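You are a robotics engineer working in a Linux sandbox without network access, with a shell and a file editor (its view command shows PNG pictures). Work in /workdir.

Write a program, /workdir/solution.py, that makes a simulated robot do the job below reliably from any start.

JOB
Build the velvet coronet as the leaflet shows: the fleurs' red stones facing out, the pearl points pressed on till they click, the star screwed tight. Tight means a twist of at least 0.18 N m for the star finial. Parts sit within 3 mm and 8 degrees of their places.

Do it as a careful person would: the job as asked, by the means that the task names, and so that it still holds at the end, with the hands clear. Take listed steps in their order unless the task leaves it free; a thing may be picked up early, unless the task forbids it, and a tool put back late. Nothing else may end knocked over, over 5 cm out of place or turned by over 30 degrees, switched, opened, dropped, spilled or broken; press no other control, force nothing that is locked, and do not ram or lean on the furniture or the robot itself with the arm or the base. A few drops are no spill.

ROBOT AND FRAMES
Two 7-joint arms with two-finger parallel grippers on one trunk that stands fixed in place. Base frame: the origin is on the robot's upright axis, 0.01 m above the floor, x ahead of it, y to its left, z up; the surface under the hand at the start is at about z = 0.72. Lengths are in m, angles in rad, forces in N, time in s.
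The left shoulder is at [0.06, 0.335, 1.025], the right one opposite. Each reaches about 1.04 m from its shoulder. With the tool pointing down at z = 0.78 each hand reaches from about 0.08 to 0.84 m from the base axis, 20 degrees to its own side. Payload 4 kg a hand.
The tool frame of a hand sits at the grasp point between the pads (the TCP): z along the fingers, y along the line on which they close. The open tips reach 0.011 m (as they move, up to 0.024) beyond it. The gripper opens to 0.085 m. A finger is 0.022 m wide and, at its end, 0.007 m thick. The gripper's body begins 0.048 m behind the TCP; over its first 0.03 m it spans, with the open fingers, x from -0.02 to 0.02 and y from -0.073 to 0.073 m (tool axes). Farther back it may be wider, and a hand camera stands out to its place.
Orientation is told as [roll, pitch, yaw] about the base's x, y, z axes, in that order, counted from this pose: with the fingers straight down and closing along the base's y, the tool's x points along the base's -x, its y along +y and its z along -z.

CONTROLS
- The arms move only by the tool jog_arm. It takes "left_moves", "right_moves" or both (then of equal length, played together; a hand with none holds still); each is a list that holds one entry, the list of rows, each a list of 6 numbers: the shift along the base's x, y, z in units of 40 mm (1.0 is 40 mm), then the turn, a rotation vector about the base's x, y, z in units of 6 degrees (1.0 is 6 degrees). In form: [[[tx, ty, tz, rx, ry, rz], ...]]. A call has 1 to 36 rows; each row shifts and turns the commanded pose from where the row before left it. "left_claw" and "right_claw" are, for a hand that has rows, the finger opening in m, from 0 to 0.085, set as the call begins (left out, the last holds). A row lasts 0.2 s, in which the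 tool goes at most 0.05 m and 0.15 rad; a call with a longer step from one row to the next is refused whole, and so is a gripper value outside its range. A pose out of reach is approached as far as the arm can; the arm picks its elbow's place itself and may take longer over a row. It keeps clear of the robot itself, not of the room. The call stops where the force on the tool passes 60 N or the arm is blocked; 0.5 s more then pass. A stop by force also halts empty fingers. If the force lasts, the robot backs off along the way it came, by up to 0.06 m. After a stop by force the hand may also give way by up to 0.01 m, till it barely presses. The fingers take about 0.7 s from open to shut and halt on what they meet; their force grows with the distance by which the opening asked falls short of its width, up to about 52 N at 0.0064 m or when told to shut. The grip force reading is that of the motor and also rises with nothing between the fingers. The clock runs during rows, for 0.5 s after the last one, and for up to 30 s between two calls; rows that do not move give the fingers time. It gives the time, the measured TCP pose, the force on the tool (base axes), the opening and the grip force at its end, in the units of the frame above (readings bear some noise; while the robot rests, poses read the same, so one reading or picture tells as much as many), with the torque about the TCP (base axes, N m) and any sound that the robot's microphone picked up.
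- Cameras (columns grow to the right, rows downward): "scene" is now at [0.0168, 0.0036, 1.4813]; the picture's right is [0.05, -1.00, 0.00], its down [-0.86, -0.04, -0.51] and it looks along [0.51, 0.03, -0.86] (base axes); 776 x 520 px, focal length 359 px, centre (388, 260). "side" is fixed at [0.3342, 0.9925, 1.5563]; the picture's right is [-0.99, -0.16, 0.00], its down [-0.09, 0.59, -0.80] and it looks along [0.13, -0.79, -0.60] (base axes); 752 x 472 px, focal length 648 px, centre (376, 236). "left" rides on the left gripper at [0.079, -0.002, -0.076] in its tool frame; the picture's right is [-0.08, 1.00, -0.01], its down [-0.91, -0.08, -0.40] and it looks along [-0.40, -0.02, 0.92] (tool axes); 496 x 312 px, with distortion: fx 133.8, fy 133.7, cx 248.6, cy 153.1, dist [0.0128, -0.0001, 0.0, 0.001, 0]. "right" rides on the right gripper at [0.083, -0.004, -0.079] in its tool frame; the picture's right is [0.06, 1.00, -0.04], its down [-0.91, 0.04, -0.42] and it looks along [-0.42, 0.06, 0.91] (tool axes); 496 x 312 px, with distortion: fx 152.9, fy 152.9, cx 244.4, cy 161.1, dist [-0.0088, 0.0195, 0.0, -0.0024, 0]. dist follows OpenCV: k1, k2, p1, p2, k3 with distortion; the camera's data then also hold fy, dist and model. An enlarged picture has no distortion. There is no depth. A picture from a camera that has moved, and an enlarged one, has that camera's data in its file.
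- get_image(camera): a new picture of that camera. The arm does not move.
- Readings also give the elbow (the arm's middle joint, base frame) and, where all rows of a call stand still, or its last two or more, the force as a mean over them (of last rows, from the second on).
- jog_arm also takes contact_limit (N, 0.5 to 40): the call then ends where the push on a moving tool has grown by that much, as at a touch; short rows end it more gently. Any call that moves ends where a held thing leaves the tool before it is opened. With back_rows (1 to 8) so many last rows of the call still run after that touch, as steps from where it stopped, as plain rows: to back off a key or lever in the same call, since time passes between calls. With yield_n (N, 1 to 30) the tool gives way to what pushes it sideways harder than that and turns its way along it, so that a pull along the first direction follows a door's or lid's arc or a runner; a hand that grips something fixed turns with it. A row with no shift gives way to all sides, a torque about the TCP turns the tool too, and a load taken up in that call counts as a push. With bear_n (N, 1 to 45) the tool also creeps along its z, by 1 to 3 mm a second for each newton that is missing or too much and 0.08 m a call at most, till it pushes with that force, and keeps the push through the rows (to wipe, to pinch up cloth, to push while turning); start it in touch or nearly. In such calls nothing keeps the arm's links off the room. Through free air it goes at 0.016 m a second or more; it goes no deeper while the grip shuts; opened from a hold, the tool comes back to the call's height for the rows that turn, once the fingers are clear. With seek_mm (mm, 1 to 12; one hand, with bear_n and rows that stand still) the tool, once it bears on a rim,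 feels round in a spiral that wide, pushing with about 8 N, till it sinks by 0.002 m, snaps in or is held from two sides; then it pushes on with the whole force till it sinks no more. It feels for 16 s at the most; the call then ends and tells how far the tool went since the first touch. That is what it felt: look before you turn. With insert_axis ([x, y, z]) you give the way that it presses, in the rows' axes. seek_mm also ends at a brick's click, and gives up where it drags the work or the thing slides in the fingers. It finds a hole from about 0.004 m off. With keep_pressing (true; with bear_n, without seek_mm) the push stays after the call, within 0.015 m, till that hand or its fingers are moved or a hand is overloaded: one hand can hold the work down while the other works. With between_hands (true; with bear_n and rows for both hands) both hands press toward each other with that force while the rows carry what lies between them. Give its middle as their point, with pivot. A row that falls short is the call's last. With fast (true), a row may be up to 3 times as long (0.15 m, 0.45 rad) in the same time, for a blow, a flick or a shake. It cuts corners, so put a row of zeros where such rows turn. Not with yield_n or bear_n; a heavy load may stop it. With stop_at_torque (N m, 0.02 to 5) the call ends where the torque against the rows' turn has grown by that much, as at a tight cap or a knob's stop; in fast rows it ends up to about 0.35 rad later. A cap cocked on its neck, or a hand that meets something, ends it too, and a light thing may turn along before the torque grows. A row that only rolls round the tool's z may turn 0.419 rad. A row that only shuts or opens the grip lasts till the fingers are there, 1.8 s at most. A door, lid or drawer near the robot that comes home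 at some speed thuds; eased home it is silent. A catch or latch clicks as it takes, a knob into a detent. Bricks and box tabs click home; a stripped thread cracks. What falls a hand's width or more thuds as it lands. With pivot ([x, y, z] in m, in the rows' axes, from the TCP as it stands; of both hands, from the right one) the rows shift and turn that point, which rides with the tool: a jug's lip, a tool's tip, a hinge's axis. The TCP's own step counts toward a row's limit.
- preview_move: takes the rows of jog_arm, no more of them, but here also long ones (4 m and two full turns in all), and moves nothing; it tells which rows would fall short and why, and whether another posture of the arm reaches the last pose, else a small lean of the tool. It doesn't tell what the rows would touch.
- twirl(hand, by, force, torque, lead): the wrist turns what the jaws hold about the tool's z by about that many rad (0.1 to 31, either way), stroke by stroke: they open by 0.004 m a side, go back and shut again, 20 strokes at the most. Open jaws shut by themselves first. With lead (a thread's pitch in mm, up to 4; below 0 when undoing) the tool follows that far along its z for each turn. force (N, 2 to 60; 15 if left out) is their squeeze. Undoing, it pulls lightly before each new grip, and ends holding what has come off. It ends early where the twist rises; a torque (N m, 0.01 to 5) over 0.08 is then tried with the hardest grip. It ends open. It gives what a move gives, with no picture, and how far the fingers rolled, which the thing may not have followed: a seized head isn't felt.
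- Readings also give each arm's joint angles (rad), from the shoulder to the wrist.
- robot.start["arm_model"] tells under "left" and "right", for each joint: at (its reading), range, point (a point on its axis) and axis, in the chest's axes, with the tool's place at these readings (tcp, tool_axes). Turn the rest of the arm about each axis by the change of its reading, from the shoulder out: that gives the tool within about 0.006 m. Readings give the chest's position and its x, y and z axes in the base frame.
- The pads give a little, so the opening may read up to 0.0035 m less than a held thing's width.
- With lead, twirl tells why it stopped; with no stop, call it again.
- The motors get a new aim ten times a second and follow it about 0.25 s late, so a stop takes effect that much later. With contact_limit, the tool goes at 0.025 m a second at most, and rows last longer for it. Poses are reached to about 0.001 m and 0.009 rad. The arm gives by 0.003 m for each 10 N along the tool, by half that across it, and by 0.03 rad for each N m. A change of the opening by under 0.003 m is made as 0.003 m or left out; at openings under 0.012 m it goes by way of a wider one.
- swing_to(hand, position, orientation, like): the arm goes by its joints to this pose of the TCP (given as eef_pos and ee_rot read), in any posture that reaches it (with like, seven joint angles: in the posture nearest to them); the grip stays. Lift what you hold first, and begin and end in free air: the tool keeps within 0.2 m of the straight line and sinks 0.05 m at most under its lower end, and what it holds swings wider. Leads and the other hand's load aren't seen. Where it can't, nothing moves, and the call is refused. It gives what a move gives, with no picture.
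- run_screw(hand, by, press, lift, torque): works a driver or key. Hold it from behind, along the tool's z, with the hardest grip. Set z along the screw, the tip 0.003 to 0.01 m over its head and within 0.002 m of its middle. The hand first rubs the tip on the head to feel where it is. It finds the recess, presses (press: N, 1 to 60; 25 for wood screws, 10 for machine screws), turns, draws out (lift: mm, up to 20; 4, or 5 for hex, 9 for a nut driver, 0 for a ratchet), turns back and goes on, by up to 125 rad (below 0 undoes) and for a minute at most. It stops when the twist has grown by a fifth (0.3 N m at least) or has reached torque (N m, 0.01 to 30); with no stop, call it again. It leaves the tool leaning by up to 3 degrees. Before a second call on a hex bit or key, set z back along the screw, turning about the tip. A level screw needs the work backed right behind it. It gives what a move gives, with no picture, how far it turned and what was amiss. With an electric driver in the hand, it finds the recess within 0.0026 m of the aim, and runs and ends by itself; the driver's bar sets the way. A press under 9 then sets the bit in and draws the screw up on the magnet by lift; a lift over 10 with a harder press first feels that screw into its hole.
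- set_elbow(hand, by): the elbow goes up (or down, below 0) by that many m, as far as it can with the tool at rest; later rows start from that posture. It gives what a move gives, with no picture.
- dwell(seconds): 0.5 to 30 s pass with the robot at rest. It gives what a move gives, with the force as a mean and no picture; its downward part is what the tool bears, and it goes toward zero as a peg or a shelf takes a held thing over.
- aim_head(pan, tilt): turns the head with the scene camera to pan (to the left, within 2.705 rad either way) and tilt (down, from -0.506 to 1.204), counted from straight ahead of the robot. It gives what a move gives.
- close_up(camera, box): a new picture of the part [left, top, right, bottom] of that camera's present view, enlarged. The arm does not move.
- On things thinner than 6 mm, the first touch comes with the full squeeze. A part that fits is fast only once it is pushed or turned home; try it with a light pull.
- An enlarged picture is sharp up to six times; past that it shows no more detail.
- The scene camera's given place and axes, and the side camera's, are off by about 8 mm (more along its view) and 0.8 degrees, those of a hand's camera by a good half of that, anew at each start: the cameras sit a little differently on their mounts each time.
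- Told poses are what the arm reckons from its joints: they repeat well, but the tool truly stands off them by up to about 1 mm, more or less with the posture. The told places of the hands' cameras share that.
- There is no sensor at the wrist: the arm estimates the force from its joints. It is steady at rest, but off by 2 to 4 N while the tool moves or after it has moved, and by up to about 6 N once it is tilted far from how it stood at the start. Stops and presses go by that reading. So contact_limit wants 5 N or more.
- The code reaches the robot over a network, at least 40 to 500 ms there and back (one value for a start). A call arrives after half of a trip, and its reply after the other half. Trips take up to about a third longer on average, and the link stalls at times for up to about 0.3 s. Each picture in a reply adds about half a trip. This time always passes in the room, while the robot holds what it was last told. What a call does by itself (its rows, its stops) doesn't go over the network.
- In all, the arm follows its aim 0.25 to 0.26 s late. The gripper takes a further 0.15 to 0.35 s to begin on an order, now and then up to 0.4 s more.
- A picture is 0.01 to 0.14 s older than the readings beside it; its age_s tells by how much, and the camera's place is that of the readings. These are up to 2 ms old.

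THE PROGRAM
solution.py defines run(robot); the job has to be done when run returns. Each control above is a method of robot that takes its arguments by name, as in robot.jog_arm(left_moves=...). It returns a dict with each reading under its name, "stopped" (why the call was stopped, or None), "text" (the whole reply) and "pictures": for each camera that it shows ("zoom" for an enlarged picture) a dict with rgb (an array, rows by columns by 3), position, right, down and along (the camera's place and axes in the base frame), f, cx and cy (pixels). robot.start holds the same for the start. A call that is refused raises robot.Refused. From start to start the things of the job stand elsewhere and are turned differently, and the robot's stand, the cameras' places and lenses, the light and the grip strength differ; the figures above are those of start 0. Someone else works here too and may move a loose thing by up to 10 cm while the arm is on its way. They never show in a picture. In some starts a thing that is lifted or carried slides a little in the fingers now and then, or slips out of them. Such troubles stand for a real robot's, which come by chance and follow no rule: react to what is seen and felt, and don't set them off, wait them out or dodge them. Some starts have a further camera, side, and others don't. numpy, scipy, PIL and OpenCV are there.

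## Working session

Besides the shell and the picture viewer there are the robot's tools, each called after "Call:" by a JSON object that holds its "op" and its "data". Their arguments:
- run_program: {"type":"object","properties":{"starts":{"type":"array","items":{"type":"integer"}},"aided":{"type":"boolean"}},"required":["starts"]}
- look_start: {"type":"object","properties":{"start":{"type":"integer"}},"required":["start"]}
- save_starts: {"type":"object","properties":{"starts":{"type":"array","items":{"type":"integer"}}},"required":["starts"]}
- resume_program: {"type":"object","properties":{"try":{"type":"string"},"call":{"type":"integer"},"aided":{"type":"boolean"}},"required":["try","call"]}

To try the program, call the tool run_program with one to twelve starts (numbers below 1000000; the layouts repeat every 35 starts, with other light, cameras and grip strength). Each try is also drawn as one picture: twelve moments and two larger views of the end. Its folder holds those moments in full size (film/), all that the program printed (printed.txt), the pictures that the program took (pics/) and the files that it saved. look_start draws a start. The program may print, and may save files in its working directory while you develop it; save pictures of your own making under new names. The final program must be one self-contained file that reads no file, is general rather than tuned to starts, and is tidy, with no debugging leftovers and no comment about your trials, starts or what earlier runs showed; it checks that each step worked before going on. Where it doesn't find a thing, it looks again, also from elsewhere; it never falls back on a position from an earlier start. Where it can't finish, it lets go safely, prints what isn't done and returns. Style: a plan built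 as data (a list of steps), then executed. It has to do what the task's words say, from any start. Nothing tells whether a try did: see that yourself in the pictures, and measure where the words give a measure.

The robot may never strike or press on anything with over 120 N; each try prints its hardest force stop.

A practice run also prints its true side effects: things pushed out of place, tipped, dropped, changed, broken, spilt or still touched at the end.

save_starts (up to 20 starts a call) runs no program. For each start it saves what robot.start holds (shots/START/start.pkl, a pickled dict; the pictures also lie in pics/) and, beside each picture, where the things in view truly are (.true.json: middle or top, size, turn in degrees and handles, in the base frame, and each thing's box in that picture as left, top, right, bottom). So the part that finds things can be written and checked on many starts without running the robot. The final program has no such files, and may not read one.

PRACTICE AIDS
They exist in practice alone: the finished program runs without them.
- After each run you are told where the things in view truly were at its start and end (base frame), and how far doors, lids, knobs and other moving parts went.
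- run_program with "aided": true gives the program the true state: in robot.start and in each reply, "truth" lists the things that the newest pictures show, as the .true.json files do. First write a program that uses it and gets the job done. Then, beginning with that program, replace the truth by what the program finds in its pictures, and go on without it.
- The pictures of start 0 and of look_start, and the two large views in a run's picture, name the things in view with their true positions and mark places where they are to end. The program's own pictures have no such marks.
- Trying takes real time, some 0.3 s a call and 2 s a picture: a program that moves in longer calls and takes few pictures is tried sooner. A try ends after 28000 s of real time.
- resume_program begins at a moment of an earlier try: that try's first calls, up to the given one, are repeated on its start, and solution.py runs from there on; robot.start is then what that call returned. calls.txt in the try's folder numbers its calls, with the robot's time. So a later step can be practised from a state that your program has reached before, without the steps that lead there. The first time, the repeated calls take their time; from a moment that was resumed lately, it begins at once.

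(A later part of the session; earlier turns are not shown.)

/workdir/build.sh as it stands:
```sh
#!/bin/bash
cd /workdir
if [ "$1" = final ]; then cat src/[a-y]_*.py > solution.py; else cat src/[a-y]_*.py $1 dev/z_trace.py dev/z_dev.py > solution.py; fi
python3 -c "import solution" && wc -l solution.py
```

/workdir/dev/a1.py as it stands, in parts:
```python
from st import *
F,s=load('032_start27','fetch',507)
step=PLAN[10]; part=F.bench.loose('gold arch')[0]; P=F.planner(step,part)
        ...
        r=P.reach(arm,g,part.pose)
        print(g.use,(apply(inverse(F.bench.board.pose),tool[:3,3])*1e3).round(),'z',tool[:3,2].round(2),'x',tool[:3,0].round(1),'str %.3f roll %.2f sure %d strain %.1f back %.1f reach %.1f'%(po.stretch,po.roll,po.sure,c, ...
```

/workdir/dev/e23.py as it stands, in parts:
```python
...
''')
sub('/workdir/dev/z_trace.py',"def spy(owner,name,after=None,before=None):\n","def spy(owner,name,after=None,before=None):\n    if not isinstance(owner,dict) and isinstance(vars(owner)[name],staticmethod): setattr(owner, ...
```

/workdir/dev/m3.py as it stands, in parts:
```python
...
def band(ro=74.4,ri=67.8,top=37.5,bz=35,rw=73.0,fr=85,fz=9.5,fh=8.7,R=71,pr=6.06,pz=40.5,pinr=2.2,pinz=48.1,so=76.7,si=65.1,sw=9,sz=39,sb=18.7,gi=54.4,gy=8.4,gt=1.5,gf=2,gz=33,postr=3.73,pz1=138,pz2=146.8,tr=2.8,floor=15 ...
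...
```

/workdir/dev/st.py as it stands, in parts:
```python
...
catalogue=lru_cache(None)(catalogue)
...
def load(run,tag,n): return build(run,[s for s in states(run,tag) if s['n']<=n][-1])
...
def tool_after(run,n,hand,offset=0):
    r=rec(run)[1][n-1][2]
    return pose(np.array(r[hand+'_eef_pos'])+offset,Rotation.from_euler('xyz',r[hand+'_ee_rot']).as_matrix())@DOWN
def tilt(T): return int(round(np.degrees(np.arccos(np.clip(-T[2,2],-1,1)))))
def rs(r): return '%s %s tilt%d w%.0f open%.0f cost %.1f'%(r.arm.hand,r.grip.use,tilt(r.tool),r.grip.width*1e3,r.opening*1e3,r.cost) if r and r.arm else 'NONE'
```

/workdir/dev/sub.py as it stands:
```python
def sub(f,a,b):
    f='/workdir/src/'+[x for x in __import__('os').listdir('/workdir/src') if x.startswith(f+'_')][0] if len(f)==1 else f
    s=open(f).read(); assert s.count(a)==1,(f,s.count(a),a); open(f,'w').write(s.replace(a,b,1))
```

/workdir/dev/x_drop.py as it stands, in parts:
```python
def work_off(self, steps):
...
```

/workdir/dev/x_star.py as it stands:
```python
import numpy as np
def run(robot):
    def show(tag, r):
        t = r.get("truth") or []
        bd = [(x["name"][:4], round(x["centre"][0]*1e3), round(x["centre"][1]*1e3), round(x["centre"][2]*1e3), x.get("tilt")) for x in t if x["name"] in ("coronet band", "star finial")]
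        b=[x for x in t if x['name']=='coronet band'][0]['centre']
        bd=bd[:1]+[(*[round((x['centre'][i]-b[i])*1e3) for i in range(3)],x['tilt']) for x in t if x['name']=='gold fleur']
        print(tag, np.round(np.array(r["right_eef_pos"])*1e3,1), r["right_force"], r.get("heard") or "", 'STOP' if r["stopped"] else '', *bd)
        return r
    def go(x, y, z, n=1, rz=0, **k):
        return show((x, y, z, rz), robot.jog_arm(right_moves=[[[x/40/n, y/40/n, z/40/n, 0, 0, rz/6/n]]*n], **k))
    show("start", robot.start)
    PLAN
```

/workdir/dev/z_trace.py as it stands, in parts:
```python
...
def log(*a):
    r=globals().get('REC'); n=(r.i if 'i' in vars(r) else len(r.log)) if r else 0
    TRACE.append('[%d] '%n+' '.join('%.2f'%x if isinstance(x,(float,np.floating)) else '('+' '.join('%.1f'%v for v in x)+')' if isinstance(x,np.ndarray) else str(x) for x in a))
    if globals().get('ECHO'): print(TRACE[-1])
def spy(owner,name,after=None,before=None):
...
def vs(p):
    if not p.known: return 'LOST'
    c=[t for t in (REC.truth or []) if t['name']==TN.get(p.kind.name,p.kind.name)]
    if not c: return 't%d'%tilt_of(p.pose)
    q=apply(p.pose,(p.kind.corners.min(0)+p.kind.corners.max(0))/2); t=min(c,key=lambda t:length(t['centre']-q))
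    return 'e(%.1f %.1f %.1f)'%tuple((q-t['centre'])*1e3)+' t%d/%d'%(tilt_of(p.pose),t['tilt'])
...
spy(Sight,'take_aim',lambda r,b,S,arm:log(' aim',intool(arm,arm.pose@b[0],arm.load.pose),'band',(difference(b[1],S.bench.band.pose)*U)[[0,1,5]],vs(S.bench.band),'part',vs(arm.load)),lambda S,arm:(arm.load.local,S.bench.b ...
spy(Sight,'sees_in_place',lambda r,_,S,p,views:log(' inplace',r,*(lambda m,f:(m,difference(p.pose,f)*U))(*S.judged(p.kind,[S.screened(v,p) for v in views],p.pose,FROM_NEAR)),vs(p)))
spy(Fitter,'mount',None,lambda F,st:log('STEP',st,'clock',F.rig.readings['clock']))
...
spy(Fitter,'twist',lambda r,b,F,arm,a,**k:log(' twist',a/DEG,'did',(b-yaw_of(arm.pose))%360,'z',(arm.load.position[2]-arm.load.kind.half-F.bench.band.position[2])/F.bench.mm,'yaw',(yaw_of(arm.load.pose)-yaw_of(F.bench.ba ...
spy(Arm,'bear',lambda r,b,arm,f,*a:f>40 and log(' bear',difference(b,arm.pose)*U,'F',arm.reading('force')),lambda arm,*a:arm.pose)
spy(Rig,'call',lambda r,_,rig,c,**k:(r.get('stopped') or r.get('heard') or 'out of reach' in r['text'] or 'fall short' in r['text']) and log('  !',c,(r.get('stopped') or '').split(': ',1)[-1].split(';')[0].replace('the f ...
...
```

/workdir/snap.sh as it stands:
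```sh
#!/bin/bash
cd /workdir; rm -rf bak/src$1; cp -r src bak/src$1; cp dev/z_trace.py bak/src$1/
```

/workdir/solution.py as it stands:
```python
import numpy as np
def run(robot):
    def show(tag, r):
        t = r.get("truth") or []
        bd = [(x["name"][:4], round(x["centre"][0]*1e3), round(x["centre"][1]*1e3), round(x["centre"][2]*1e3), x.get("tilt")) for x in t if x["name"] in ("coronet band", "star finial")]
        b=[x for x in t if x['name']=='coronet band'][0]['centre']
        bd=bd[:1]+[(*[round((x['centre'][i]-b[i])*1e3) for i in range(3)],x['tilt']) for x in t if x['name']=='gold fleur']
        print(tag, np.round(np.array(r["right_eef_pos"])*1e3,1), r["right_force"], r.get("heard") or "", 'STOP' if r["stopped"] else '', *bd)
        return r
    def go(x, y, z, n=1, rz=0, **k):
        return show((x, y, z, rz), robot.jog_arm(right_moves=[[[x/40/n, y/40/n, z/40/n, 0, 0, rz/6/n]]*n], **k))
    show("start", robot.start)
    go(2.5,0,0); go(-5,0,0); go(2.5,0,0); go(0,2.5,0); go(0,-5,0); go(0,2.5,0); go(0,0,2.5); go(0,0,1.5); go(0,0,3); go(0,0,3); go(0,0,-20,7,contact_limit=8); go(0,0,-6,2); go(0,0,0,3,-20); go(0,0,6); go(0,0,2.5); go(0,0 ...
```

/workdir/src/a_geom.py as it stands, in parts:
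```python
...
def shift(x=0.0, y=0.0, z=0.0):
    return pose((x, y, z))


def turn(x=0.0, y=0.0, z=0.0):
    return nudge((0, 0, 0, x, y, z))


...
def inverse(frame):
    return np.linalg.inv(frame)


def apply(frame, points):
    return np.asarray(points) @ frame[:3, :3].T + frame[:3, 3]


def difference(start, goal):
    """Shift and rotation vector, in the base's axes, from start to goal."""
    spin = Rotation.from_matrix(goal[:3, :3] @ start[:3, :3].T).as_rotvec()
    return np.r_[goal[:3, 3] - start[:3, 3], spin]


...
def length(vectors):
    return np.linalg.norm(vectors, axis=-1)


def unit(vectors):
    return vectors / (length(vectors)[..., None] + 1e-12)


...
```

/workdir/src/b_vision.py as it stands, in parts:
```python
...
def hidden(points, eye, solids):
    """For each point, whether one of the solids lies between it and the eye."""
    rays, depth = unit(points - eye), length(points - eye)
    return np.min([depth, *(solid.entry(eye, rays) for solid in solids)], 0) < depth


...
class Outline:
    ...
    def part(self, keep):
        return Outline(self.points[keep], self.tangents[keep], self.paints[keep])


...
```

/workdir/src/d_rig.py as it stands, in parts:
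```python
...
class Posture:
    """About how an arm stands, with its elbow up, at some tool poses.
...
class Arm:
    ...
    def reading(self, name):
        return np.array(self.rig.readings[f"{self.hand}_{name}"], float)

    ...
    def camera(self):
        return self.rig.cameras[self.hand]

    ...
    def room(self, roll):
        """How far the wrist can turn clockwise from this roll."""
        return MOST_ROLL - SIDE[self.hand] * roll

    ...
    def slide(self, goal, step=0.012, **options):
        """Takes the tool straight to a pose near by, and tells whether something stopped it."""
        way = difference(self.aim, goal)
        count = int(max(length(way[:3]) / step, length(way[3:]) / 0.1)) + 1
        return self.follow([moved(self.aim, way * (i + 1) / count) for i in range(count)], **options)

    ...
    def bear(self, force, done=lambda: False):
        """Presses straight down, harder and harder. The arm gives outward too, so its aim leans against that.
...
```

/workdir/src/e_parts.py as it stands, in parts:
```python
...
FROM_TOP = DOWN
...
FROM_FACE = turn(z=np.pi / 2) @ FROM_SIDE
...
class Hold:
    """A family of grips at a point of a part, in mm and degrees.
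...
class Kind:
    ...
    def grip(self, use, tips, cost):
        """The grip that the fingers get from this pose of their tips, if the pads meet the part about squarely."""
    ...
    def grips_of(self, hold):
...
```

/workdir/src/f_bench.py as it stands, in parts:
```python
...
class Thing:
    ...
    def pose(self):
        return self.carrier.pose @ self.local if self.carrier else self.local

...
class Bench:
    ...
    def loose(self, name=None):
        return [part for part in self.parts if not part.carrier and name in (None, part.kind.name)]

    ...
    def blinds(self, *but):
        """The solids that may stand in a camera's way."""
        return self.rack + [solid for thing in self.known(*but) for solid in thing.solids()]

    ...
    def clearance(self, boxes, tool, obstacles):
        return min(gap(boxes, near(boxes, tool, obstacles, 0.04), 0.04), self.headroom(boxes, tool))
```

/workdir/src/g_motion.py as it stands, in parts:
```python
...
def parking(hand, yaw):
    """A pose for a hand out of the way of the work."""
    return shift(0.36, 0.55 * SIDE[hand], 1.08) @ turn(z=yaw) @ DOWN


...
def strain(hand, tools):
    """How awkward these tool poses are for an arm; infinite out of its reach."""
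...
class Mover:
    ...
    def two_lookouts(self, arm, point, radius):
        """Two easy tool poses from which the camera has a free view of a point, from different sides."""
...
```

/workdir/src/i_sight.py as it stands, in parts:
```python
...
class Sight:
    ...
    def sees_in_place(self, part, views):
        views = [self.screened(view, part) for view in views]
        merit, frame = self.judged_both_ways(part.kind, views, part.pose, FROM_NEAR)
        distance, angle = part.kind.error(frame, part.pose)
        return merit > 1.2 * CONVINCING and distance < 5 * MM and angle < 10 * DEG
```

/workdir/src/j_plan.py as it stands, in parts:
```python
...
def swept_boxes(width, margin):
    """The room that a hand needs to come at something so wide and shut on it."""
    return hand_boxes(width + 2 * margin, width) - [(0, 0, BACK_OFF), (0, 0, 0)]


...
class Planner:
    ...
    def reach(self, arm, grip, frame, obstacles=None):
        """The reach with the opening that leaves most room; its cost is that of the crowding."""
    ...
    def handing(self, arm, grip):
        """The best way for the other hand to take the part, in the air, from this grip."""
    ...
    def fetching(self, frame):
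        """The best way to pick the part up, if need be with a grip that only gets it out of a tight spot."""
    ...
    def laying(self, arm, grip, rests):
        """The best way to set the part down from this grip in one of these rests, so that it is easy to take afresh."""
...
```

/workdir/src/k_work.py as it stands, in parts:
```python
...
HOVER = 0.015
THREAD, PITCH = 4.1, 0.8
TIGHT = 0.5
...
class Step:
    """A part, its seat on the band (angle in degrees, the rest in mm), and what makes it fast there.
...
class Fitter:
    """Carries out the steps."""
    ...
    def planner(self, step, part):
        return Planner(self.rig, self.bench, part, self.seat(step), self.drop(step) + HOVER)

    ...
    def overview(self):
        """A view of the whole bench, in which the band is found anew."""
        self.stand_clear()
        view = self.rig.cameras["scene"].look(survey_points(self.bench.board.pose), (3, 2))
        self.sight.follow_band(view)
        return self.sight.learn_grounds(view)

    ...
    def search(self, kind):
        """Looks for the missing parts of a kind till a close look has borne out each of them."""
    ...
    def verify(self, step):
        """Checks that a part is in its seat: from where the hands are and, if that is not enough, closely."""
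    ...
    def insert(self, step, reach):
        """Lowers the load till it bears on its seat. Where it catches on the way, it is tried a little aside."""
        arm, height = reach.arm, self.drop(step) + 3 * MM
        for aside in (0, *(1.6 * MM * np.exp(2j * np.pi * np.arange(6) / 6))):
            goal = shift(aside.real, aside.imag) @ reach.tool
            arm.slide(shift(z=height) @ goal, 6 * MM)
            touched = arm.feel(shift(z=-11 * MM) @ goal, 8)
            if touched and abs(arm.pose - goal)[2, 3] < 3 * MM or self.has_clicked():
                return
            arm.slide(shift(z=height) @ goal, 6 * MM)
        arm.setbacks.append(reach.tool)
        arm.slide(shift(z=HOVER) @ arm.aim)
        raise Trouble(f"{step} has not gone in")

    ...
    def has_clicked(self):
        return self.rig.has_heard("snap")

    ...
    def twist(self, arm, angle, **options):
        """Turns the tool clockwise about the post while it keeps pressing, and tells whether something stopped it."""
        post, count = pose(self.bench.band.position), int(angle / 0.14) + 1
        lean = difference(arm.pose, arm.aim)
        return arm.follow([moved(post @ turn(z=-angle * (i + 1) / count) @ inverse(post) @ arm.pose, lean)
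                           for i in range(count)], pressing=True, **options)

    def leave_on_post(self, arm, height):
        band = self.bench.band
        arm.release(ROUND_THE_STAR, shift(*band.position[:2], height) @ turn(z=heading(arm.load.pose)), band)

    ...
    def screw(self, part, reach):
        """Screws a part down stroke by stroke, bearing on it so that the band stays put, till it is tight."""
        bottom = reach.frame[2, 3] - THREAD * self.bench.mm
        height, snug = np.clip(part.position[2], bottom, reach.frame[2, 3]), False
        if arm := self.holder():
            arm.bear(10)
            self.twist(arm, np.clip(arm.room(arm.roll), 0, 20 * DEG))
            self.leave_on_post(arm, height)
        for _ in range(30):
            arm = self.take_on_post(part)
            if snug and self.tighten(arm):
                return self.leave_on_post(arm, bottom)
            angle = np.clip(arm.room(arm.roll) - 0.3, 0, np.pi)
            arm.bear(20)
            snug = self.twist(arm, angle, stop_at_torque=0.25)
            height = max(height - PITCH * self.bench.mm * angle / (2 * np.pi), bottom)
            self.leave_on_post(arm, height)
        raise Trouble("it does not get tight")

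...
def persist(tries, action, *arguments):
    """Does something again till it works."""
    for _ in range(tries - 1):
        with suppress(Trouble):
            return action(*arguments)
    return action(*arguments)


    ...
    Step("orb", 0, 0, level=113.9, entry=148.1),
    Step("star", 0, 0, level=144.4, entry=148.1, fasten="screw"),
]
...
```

```bash
cd /workdir/dev && cat > a3.py <<'E'
from st import *
Ks=[catalogue(k) for k in (0.98,1.0,1.016,1.035,1.06)]
for tau in (45,50,54):
  for past in (2,4):
    for h in (26,28,30,32):
        out=[]
        for nm in ('silver arch','gold arch'):
            for K in Ks:
                k=K[nm]; g=[g for g in k.grips_of(Hold('pass',(59.2,0,h),FROM_FACE@turn(y=(90-tau)*DEG),(past,),0)) if g]
                out.append('%d:%.1f/%.0f'%(len(g),g[0].width*1e3,g[0].cost) if g else '-')
        print(tau,past,h,'low %.0f'%(h-past*np.cos(tau*DEG)-11*np.sin(tau*DEG)),*out)
E
python3 a3.py
```

```text
45 2 26 low 17 4:4.6/4 4:4.6/4 - - - 4:4.3/4 4:4.5/4 4:4.5/4 4:4.4/4 4:4.7/4
45 2 28 low 19 - - - - - 4:4.7/5 4:4.5/2 4:4.6/2 4:4.7/2 4:4.9/4
45 2 30 low 21 - - - - - 4:4.8/4 4:4.8/3 4:4.8/6 - 4:5.0/3
45 2 32 low 23 - - - - - - - - - -
45 4 26 low 15 4:4.6/4 4:4.6/4 - - - 4:4.3/4 4:4.5/4 4:4.5/4 4:4.4/4 4:4.7/4
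45 4 28 low 17 - - - - - 4:4.7/5 4:4.5/2 4:4.6/2 4:4.7/2 4:4.9/4
45 4 30 low 19 - - - - - 4:4.8/4 4:4.8/3 4:4.8/6 - 4:5.0/3
45 4 32 low 21 - - - - - - - - - -
50 2 26 low 16 - - 4:4.3/3 4:4.4/3 - 4:4.0/0 4:4.2/0 4:4.2/0 4:4.2/0 4:4.4/0
50 2 28 low 18 4:4.6/4 4:4.6/4 - - - 4:4.3/3 4:4.5/4 4:4.5/4 4:4.4/3 4:4.7/4
50 2 30 low 20 - - - - - 4:4.7/5 4:4.5/2 4:4.6/1 4:4.7/2 4:4.7/2
50 2 32 low 22 - - - - - 4:4.8/4 4:4.8/3 4:4.8/6 - 4:5.0/2
50 4 26 low 15 - - 4:4.3/3 4:4.4/3 - 4:4.0/0 4:4.2/0 4:4.2/0 4:4.2/0 4:4.4/0
50 4 28 low 17 4:4.6/4 4:4.6/4 - - - 4:4.3/3 4:4.5/4 4:4.5/4 4:4.4/3 4:4.7/4
50 4 30 low 19 - - - - - 4:4.7/5 4:4.5/2 4:4.6/1 4:4.7/2 4:4.7/2
50 4 32 low 21 - - - - - 4:4.8/4 4:4.8/3 4:4.8/6 - 4:5.0/2
54 2 26 low 16 - - 4:4.1/0 4:4.2/0 4:4.3/0 4:3.9/0 4:4.0/0 4:4.2/0 4:4.2/0 4:4.3/0
54 2 28 low 18 4:4.4/5 4:4.5/5 4:4.5/3 4:4.4/3 4:4.7/5 4:4.3/5 - 4:4.2/0 4:4.3/0 4:4.4/0
54 2 30 low 20 4:4.7/4 4:4.8/6 4:4.7/4 - 4:4.9/5 4:4.3/2 4:4.5/3 4:4.5/3 4:4.5/2 4:4.7/3
54 2 32 low 22 4:4.9/7 - - - 4:5.2/7 4:4.7/5 4:4.5/1 4:4.6/1 4:4.7/1 4:4.9/2
54 4 26 low 15 - - 4:4.1/0 4:4.2/0 4:4.3/0 4:3.9/0 4:4.0/0 4:4.2/0 4:4.2/0 4:4.3/0
54 4 28 low 17 4:4.4/5 4:4.5/5 4:4.5/3 4:4.4/3 4:4.7/5 4:4.3/5 - 4:4.2/0 4:4.3/0 4:4.4/0
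54 4 30 low 19 4:4.7/4 4:4.8/6 4:4.7/4 - 4:4.9/5 4:4.3/2 4:4.5/3 4:4.5/3 4:4.5/2 4:4.7/3
54 4 32 low 21 4:4.9/7 - - - 4:5.2/7 4:4.7/5 4:4.5/1 4:4.6/1 4:4.7/1 4:4.9/2
```

```bash
cd /workdir/dev && grep -n -A5 "def arch(" ../src/e_parts.py && cat > e34.py <<'E'
from sub import sub
sub('e','''Hold("shift", (59.2, 0, 35), FROM_TOP @ turn(z=np.pi / 2), (6,))]''','''Hold("pass", (59.2, 0, 31), FROM_FACE @ turn(y=38 * DEG), (3,), 0, (0, 1.5, 3))]''')
E
python3 e34.py; cat > a2.py <<'E'
from st import *
for k in np.arange(0.97,1.08,0.01):
    K=catalogue(k); print('%.2f'%k,[[round(g.cost,1) for g in K[nm].grips if g.use=='pass' and tilt(g.frame)<60][:6:2] for nm in ('silver arch','gold arch')].__repr__().replace('np.float64',''),end='; ')
print()
F,s=load('032_start27','fetch',507)
step=PLAN[10]; part=F.bench.loose('gold arch')[0]; P=F.planner(step,part)
for arm in F.rig.arms.values():
  for g in part.kind.grips:
    tool=part.pose@g.frame; po=Posture(arm.hand,tool)
    c=strain(arm.hand,tool)
    if c<np.inf:
        r=P.reach(arm,g,part.pose)
        print(arm.hand,g.use,(apply(inverse(F.bench.board.pose),tool[:3,3])*1e3).round(),'z',tool[:3,2].round(2),'x',tool[:3,0].round(1),'str %.3f roll %.2f bend %.2f sure %d strain %.1f reach %.1f'%(po.stretch,po.roll,po.bend,po.sure,c,r.cost),'clear %.0f'%(F.bench.clearance(swept_boxes(g.width,4*MM),tool,P.obstacles)*1e3))
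t=time.time(); r=P.fetching(part.pose); print(rs(r),time.time()-t)
l=P.handing(r.arm,r.grip); print('hand',rs(l),l and apply(inverse(F.bench.board.pose),l.frame[:3,3]),l and tilt(l.frame@r.grip.frame),time.time()-t)
l=P.laying(r.arm,r.grip,part.kind.steady); print('lay',rs(l),l and apply(inverse(F.bench.board.pose),l.frame[:3,3]),time.time()-t)
E
python3 a2.py
```

```text
164:    def arch(name, model, rise):
165-        holds = [Hold("fit", (31, 0, 81.3 + rise), FROM_TOP, (7,)),
166-                 Hold("pass", (59.2, 0, 35), FROM_FACE, (4,), 15),
167-                 Hold("shift", (59.2, 0, 35), FROM_TOP @ turn(z=np.pi / 2), (6,))]
168-        return Kind(name, model, size, 2, falls=((86, 0),), holds=holds)
169-
0.97 [[(5.6), (5.6)], [(2.6), (3.0), (0.2)]]; 0.98 [[(4.5), (5.1), (4.5)], [(4.9), (3.0), (5.2)]]; 0.99 [[(4.4), (4.4)], [(0.8), (1.4), (3.7)]]; 1.00 [[(3.3), (3.3)], [(1.6), (3.4), (1.6)]]; 1.01 [[(5.7), (5.7)], [(2.1), (2.9), (0.2)]]; 1.02 [[(4.2), (4.7), (4.2)], [(2.6), (2.7), (5.0)]]; 1.03 [[(7.4), (4.3), (7.4)], [(3.6), (0.2), (3.6)]]; 1.04 [[(6.3), (5.0), (4.3)], [(2.1), (3.0), (0.2)]]; 1.05 [[(5.6), (5.6)], [(4.8), (4.6), (4.8)]]; 1.06 [[(6.4), (4.8), (6.4)], [(3.0), (3.8), (0.2)]]; 1.07 [[(6.1), (6.1)], [(2.4), (3.8), (5.6)]]; 1.08 [[(4.5), (4.5)], [(1.6), (2.4), (0.2)]]; 
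left pass [-156.   84.   44.] z [ 0.77 -0.18 -0.61] x [ 0.6 -0.1  0.8] str 0.462 roll 0.03 bend 0.55 sure 0 strain 3.8 reach 0.4 clear 4
left pass [-156.   83.   43.] z [ 0.77 -0.18 -0.61] x [ 0.6 -0.1  0.8] str 0.461 roll 0.03 bend 0.56 sure 0 strain 3.8 reach 0.5 clear 4
left pass [-156.   82.   42.] z [ 0.77 -0.18 -0.61] x [ 0.6 -0.1  0.8] str 0.461 roll 0.03 bend 0.56 sure 0 strain 3.8 reach 1.0 clear 2
left pass tilt52 w4 open18 cost 8.7 0.21185827255249023
hand right fit tilt47 w13 open27 cost 0.6 [-0.2  -0.07  0.09] 7 0.372467041015625
lay left pass tilt52 w4 open18 cost 3.6 [-0.21  -0.05   0.047] 0.3986666202545166
```

```bash
cd /workdir && python3 - <<'E'
import pickle,glob,re,collections
s=pickle.load(open('shots/0/start.pkl','rb')); m=s['arm_model']['left']
print([j['range'] for j in (m['joints'] if 'joints' in m else m) if isinstance(j,dict)] if not isinstance(m,dict) or 'joints' in m else {k:(v.get('range') if isinstance(v,dict) else '') for k,v in m.items()})
A=[]
for f in glob.glob('runs/02[3789]_*/trace.txt'):
    m=re.search(r'twist ([\d.]+) did .* j7 (\S+)',open(f).read())
    if m: A.append((float(m.group(1)),float(m.group(2))))
print(sorted(A)[:8],len(A))
E
sed -i "s/^        bd=bd\[:1\].*$//" dev/x_star.py
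sed 's/    PLAN/    go(0,0,-7,2); go(0,0,0,1,-6); go(0,0,10,2); go(0,0,0,2,9); go(0,0,3,1,-3); go(0,0,-20,7,contact_limit=8); go(0,0,-7,2); go(0,0,0,3,-20); go(0,0,10,2); go(0,0,2,4,20); go(0,0,3); go(0,0,-20,7,contact_limit=8); go(0,0,-7,2); go(0,0,10,2); go(0,0,3); go(0,4,0); go(0,0,-20,7,contact_limit=8); go(0,0,-7,2); go(0,0,0,3,-20); go(0,0,10,2)/' dev/x_star.py > solution.py
```

```text
{'at': '', 'range': '', 'point': '', 'axis': '', 'slides': '', 'tcp': '', 'tool_axes': ''}
[(20.0, -2.56), (20.0, -2.34), (20.0, -2.11), (20.0, -2.11), (20.0, -1.97), (20.0, -1.81), (20.0, -1.8), (20.0, -1.54)] 42
```

Call:
{"op": "resume_program", "data": {"try": "032_start30", "call": 499, "aided": true}}

```text
start 30: the program ran to its end; ended at 1013 s after 20 calls; force stops 0; side effects: coronet star is still touched; picture: runs/038_start30/film.png
truly, at the start (base frame, m): coronet band middle [0.487, -0.04, 0.814], turned -92.0 degrees; velvet dome middle [0.42, 0.186, 0.775], turned -92.0 degrees; silver arch middle [0.535, 0.182, 0.78], turned -92.0 degrees; gold arch middle [0.599, 0.18, 0.783], turned -92.0 degrees; gold fleur middle [0.36, -0.168, 0.768], turned 98.0 degrees; gold fleur middle [0.446, -0.192, 0.769], turned 88.0 degrees; gold fleur middle [0.518, -0.194, 0.769], turned 88.0 degrees; gold fleur middle [0.589, -0.197, 0.769], turned 88.0 degrees; gold collar middle [0.393, -0.318, 0.741], turned -92.0 degrees; blue orb middle [0.354, -0.356, 0.75], turned -179.0 degrees; pearl point middle [0.392, -0.242, 0.743], turned 53.0 degrees; pearl point middle [0.474, -0.376, 0.739], turned -95.0 degrees; pearl point middle [0.515, -0.255, 0.754], turned -92.0 degrees; pearl point middle [0.537, -0.394, 0.734], turned 14.0 degrees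; star finial middle [0.562, -0.324, 0.756], turned -92.0 degrees; coronet board middle [0.487, -0.04, 0.74], turned -92.0 degrees
truly, at the end (base frame, m): coronet band middle [0.488, -0.037, 0.817], turned -67.0 degrees; velvet dome middle [0.488, -0.036, 0.798], turned -22.0 degrees; silver arch middle [0.489, -0.037, 0.803], turned 113.0 degrees; gold arch middle [0.488, -0.037, 0.806], turned -157.0 degrees; gold fleur middle [0.418, -0.067, 0.798], turned -158.0 degrees; gold fleur middle [0.519, -0.107, 0.797], turned -66.0 degrees; gold fleur middle [0.458, 0.033, 0.798], turned 114.0 degrees; gold fleur middle [0.558, -0.007, 0.797], turned 23.0 degrees; gold collar middle [0.489, -0.037, 0.854], turned -75.0 degrees; blue orb middle [0.487, -0.037, 0.872], turned 154.0 degrees; pearl point middle [0.515, 0.032, 0.801], turned 68.0 degrees; pearl point middle [0.419, -0.01, 0.801], turned -22.0 degrees; pearl point middle [0.557, -0.064, 0.801], turned -50.0 degrees; pearl point middle [0.461, -0.106, 0.801], turned 72.0 degrees; star finial middle [0.488, -0.037, 0.913], turned 68.0 degrees; coronet board middle [0.487, -0.041, 0.74], turned -92.0 degrees
start [488.5 -40.6 934.9] [-1.2, 0.7, 0.6]  STOP ('coro', 488, -41, 814, 0) ('star', 488, -41, 910, 0)
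(0, 0, -7, 0) [488.5 -40.7 934.8] [-3.2, -0.4, 12.4]   ('coro', 488, -41, 814, 0) ('star', 488, -41, 910, 0)
(0, 0, 0, -6) [488.5 -40.8 934.8] [-3.9, 0.8, 12.5]   ('coro', 488, -41, 814, 0) ('star', 488, -41, 910, 0)
(0, 0, 10, 0) [488.4 -42.2 935.5] [-1.7, 0.2, -3.6]   ('coro', 488, -41, 815, 0) ('star', 488, -42, 911, 1)
(0, 0, 0, 9) [488.6 -41.4 936.2] [-1.0, 1.1, -5.1]   ('coro', 487, -40, 816, 1) ('star', 488, -41, 912, 1)
(0, 0, 3, -3) [488.5 -41.2 939. ] [-1.2, 1.0, -6.0]   ('coro', 487, -40, 818, 1) ('star', 488, -41, 914, 1)
(0, 0, -20, 0) [488.1 -39.8 935.5] [-1.4, 1.3, 0.3]  STOP ('coro', 488, -39, 815, 0) ('star', 488, -40, 911, 0)
(0, 0, -7, 0) [488.3 -39.1 935. ] [-2.6, 3.4, 11.1]   ('coro', 488, -39, 814, 0) ('star', 488, -39, 910, 0)
(0, 0, 0, -20) [488.2 -38.9 934.8] [-3.3, 1.9, 11.1]   ('coro', 488, -39, 814, 0) ('star', 488, -39, 910, 0)
(0, 0, 10, 0) [488.2 -42.  935.7] [-2.1, -1.0, -5.9]   ('coro', 487, -41, 815, 1) ('star', 487, -42, 911, 1)
(0, 0, 2, 20) [488.5 -41.3 938.1] [-1.2, 0.6, -6.0]   ('coro', 487, -40, 818, 1) ('star', 488, -41, 914, 1)
(0, 0, 3, 0) [488.5 -41.6 941. ] [-1.1, -0.1, -6.0]   ('coro', 487, -40, 820, 1) ('star', 488, -41, 916, 1)
(0, 0, -20, 0) [488.3 -39.9 935.3] [-1.9, 1.6, -0.1]  STOP ('coro', 487, -39, 815, 0) ('star', 488, -40, 910, 0)
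(0, 0, -7, 0) [488.1 -38.8 934.8] [-3.1, 3.4, 9.7]   ('coro', 487, -39, 814, 0) ('star', 487, -39, 910, 0)
(0, 0, 10, 0) [488.1 -42.6 935.9] [-1.9, 1.1, -5.1]   ('coro', 487, -41, 815, 1) ('star', 487, -42, 911, 1)
(0, 0, 3, 0) [488.7 -41.6 939. ] [-1.7, -0.2, -5.8]   ('coro', 487, -40, 818, 1) ('star', 488, -41, 914, 1)
(0, 4, 0, 0) [488.7 -37.3 941.4] [-2.1, 0.2, -5.9]   ('coro', 488, -36, 820, 1) ('star', 488, -37, 916, 1)
(0, 0, -20, 0) [487.7 -36.9 935.2] [-1.9, 0.5, -5.8]  STOP ('coro', 487, -37, 814, 0) ('star', 487, -37, 910, 0)
(0, 0, -7, 0) [487.5 -36.6 935. ] [-6.4, -1.7, 5.4]   ('coro', 487, -37, 814, 0) ('star', 487, -37, 910, 0)
(0, 0, 0, -20) [487.3 -36.6 934.8] [-5.6, -0.8, 6.0]   ('coro', 487, -37, 814, 0) ('star', 487, -37, 910, 0)
(0, 0, 10, 0) [489.1 -37.3 937.4] [-1.9, 0.9, -6.4]   ('coro', 488, -37, 817, 0) ('star', 488, -37, 913, 0)
```

```bash
cd /workdir/dev && python3 -c "
import pickle; print(pickle.load(open('../shots/0/start.pkl','rb'))['arm_model']['left']['range'])"; cat > e35.py <<'E'
from sub import sub
sub('k','THREAD, PITCH = 4.1, 0.8','THREAD, PITCH = 5.9, 0.8')
sub('k','level=144.4','level=146.2')
sub('k','''            if touched and abs(arm.pose - goal)[2, 3] < 3 * MM or self.has_clicked():
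                return
''','''            down = touched and abs(arm.pose - goal)[2, 3] < 3 * MM or self.has_clicked()
            if down and (step.fasten != "screw" or self.start_thread(arm)):
                return
''')
sub('k','''    def leave_on_post(self, arm, height):
''','''    def start_thread(self, arm):
        """Gives the load a short turn, and tells by a light pull whether the thread has taken it."""
        arm.bear(10)
        self.twist(arm, np.clip(arm.room(arm.roll), 8 * DEG, 20 * DEG))
        spot = arm.pose
        arm.slide(shift(z=2.5 * MM) @ spot, 6 * MM, pressing=True)
        return (arm.pose - spot)[2, 3] < 1.6 * MM

    def leave_on_post(self, arm, height):
''')
sub('k','''            arm.bear(10)
            self.twist(arm, np.clip(arm.room(arm.roll), 0, 20 * DEG))
            self.leave_on_post(arm, height)
''','''            self.leave_on_post(arm, height)
''')
sub('/workdir/dev/z_trace.py','''spy(Arm,'bear',''','''spy(Fitter,'start_thread',lambda r,_,F,arm:log(' thread',bool(r),'lag',difference(arm.pose,arm.aim)*U,'F',arm.reading('force'),'band',vs(F.bench.band)))
spy(Arm,'bear',''')
E
python3 e35.py; cat > v1.py <<'E'
"""how the seated fleurs are judged in the star's wide aiming views and whether lookouts exist at the end"""
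from st import *
for d in sorted(glob.glob('/workdir/runs/029_*'))+['/workdir/runs/032_start30']:
    run=os.path.basename(d); F,s=load(run,'sees_in_place',9999)
    out=[]
    for step in PLAN[:4]:
        seat=F.seat(step); part=min(F.bench.parts,key=lambda p:length(p.position-seat[:3,3]))
        for arm in F.rig.arms.values():
            F.rig.readings[arm.hand+'_eef_pos']=parking(arm.hand,0)[:3,3]; F.rig.readings[arm.hand+'_ee_rot']=[0,0,0]; F.rig.readings[arm.hand+'_elbow']=[0.1,0.45*SIDE[arm.hand],1.4]
        bl=F.bench.blinds(part); marks=apply(part.pose,part.kind.cloud)
        vis=lambda eye:1-hidden(marks,eye,bl).mean()
        o='%.1f'%vis(F.rig.cameras['scene'].pose[:3,3])
        for arm in F.rig.arms.values():
            try:
                eyes=[(t@arm.camera.mount)[:3,3] for t in F.mover.two_lookouts(arm,part.position,part.kind.radius+0.02)]
                o+=' '+arm.hand[0]+','.join('%.1f/%+.1f'%(vis(e),unit(e-part.position)@part.pose[:3,1]) for e in eyes)
            except Trouble: o+=' -'
        out.append(o.replace('0.','.'))
    print(run[9:],' | '.join(out))
E
python3 v1.py
```

```text
[[-3.05433, 3.05433], [-2.19911, 2.19911], [-3.05433, 3.05433], [0.03491, 2.53073], [-3.05433, 3.05433], [-2.04204, 2.04204], [-3.05433, 3.05433]]
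105 .8 l.8/+.4,.8/-.1 r.8/+.4,.8/-.1 | .4 l.8/+.4,.8/-.3 r.8/+.4,.6/-.4 | .8 l.8/+.3,.8/-.1 r.8/+.4,.8/-.3 | .8 l.8/+.4,.8/+.1 r.8/+.3,.8/+.3
106 .8 l.8/+.4,.8/+.2 r.8/+.3,.8/+.2 | .1 l.8/+.4,.6/-.4 r.8/+.3,.8/-.1 | .8 l.8/+.2,.8/+.3 r.8/+.4,.8/+.4 | .8 l.8/+.4,.8/+.0 r.8/+.4,.8/+.0
107 .8 l.8/+.4,.8/-.1 r.8/+.4,.8/+.0 | .2 l.8/+.4,.8/+.2 r.8/+.4,.8/+.4 | .8 l.8/+.3,.8/+.2 r.8/+.4,.8/+.0 | .8 l.8/+.4,.8/-.0 r.8/+.3,.8/+.2
108 .8 l.8/+.4,.8/+.6 r.8/+.2,.8/+.3 | .3 l.8/+.4,.8/+.0 r.8/+.4,.8/+.1 | .8 l.8/+.4,.8/+.3 r.8/+.4,.8/-.3 | .8 l.8/+.4,.8/-.1 r.8/+.4,.8/-.0
109 .8 l.8/+.4,.8/-.3 r.8/+.1,.8/+.3 | .3 l.8/+.4,.8/-.2 r.8/+.2,.8/-.1 | .8 l.8/+.4,.8/+.1 r.8/+.4,.7/-.4 | .8 l.8/+.3,.8/+.1 r.8/+.4,.8/-.2
110 .8 l.8/+.4,.8/+.4 r.8/+.2,.8/+.2 | .2 l.8/+.4,.8/+.2 r.8/+.4,.8/+.4 | .8 l.8/+.4,.8/-.0 r.8/+.4,.8/+.3 | .8 l.8/+.2,.8/+.2 r.8/+.2,.8/+.2
78 .8 l.8/+.4,.8/+.3 r.8/+.4,.8/-.2 | .2 l.8/+.1,.8/+.7 r.8/+.4,.8/+.3 | .8 l.8/+.1,.8/+.3 r.8/+.4,.8/-.2 | .8 l.8/+.4,.8/-.2 r.8/+.3,.8/+.1
79 .8 l.8/+.4,.8/-.1 r.8/+.2,.8/+.3 | .3 l.8/+.4,.8/+.1 r.8/+.4,.8/+.6 | .8 l.8/+.4,.8/-.1 r.8/+.4,.8/-.1 | .8 l.8/+.3,.8/+.2 r.8/+.3,.8/+.2
81 .8 l.8/+.4,.8/+.6 r.8/+.2,.8/+.3 | .3 l.8/+.3,.8/-.1 r.8/+.4,.8/-.2 | .8 l.8/+.4,.8/-.1 r.8/+.4,.8/-.2 | .8 l.8/+.2,.8/+.3 r.8/+.3,.8/+.2
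86 .8 l.8/+.4,.8/-.1 r.8/+.2,.8/+.3 | .3 l.8/+.4,.8/+.3 r.8/+.4,.8/+.2 | .8 l.8/+.4,.8/-.1 r.8/+.4,.8/+.0 | .8 l.8/+.2,.8/+.3 r.8/+.4,.8/-.0
88 .8 l.8/+.4,.8/+.0 r.8/+.3,.8/+.2 | .2 l.8/+.4,.6/-.4 r.8/+.3,.8/-.1 | .8 l.8/+.4,.8/+.3 r.8/+.4,.8/+.6 | .8 l.8/+.3,.8/+.3 r.8/+.4,.8/+.0
89 .8 l.8/+.4,.8/+.3 r.8/+.2,.8/+.2 | .3 l.8/+.4,.6/-.4 r.8/+.4,.8/+.6 | .8 l.8/+.2,.8/+.2 r.8/+.4,.8/+.6 | .8 l.8/+.4,.8/+.2 r.8/+.4,.8/+.2
30 .8 l.8/+.4,.8/+.3 r.8/+.2,.8/+.2 | .2 l.8/+.4,.8/+.3 r.8/+.4,.8/+.2 | .8 l.8/+.2,.8/+.2 r.8/+.4,.8/+.0 | .8 l.8/+.4,.8/+.2 r.8/+.4,.8/+.2
```

```bash
cd /workdir/dev && cat > e36.py <<'E'
from sub import sub
sub('k','''    # carrying
''','''    def come_undone(self, steps):
        """Those of these finished steps whose parts are no longer in their seats."""
        view = self.overview()
        for step in steps:
            if not self.sight.sees_in_place(self.seated[step][0], [view]):
                with suppress(Trouble):
                    self.verify(step)
        return [step for step in steps if step not in self.seated]

    # carrying
''')
sub('k','''PLAN = [
    *(Step("fleur", angle, RIM, level=25.3, entry=40.4, yaw=-90) for angle in (0, 90, 180, 270)),
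''','''PLAN = [
    *(Step("fleur", angle, RIM, level=25.3, entry=40.4, yaw=-90, stays_loose=True) for angle in (0, 90, 180, 270)),
''')
sub('k','''    fasten: str = "leave"
''','''    fasten: str = "leave"
    stays_loose: bool = False
''')
sub('k','''entry that at which it meets the band.
''','''entry that at which it meets the band.
    A part that stays loose in the finished coronet is looked at once more at the end.
''')
sub('k','''        Fitter(rig, bench, overview).work_off(steps)
''','''        fitter = Fitter(rig, bench, overview)
        fitter.work_off(steps)
        steps = persist(3, fitter.come_undone, [step for step in PLAN if step.stays_loose])
        fitter.work_off(steps)
''')
E
python3 e36.py; cat x_drop.py; cd ..; ./snap.sh 039; ./build.sh
```

```text
def work_off(self, steps):
    b=self.bench; key=tuple(np.round(b.band.position[:2]*1e3))
    modes={(466,47):'A',(572,-20):'A',(461,37):'A',(588,17):'D',(458,-71):'C',(487,19):'C'}
    mode=next((m for k,m in modes.items() if length(np.subtract(k,key))<3.5),'B')
    rng=np.random.default_rng(int(abs(b.band.position.sum())*1e7))
    drops={'A':[1,2,3,4,5,6,7,8],'B':[11,12,13],'C':[9,10],'D':[8]}[mode]
    for i,step in enumerate(PLAN[:drops[-1]+1]):
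        self.rig.start_afresh()
        if i not in drops: persist(10,self.mount,step); continue
        def carry():
            self.take_stock(step); reach=self.bring(step); arm=reach.arm; self.mover.park(arm.other)
            r,a=rng.uniform(5,75 if i<8 else 55)*MM,rng.uniform(0,6.28); c=b.band.position
            if i in (3,6,7): r,c=rng.uniform(3,8)*MM,arm.load.position
            d=c+(r*np.cos(a),r*np.sin(a),0)-arm.load.position
            goals=[shift(d[0],d[1],h)@arm.aim for h in np.arange(0,.2,.01)]
            goal=next(g for g in goals if b.clearance(self.mover.boxes(arm,arm.opening),g,self.mover.obstacles(arm))>10*MM)
            self.mover.travel(arm,goal); return arm,r
        try: arm,r=persist(4,carry)
        except Trouble: break
        part=arm.load; T=part.pose; arm.load=None; arm.set_fingers(arm.grip.width+0.012); part.put(None); arm.withdraw()
        self.stand_clear()
        views=[self.rig.cameras["scene"].look(survey_points(b.board.pose),(3,2))]
        for a in self.rig.arms.values():
            with suppress(Trouble): views+=self.close_views(a,apply(b.band.pose,(0,0,.04)),0.1,(2,2))
        note('dropped',self.rig,b,part=b.parts.index(part),views=[v.key for v in views],truth=REC.truth,last=T)
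        for t in REC.truth:
            if t['name']==TN.get(step.name,step.name):
                q=apply(inverse(b.band.pose),t['centre'])/b.mm
                if length(q[:2])<130 or i>7: log('DROP',step.name,'from r %.0f'%(r*1e3),'-> r %.0f az %.0f z %.0f tilt %d'%(length(q[:2]),np.degrees(np.arctan2(q[1],q[0])),q[2],t['tilt']))
        part.put(shift(0,0,-1),b.band)
Fitter.work_off=work_off
2501 solution.py
```

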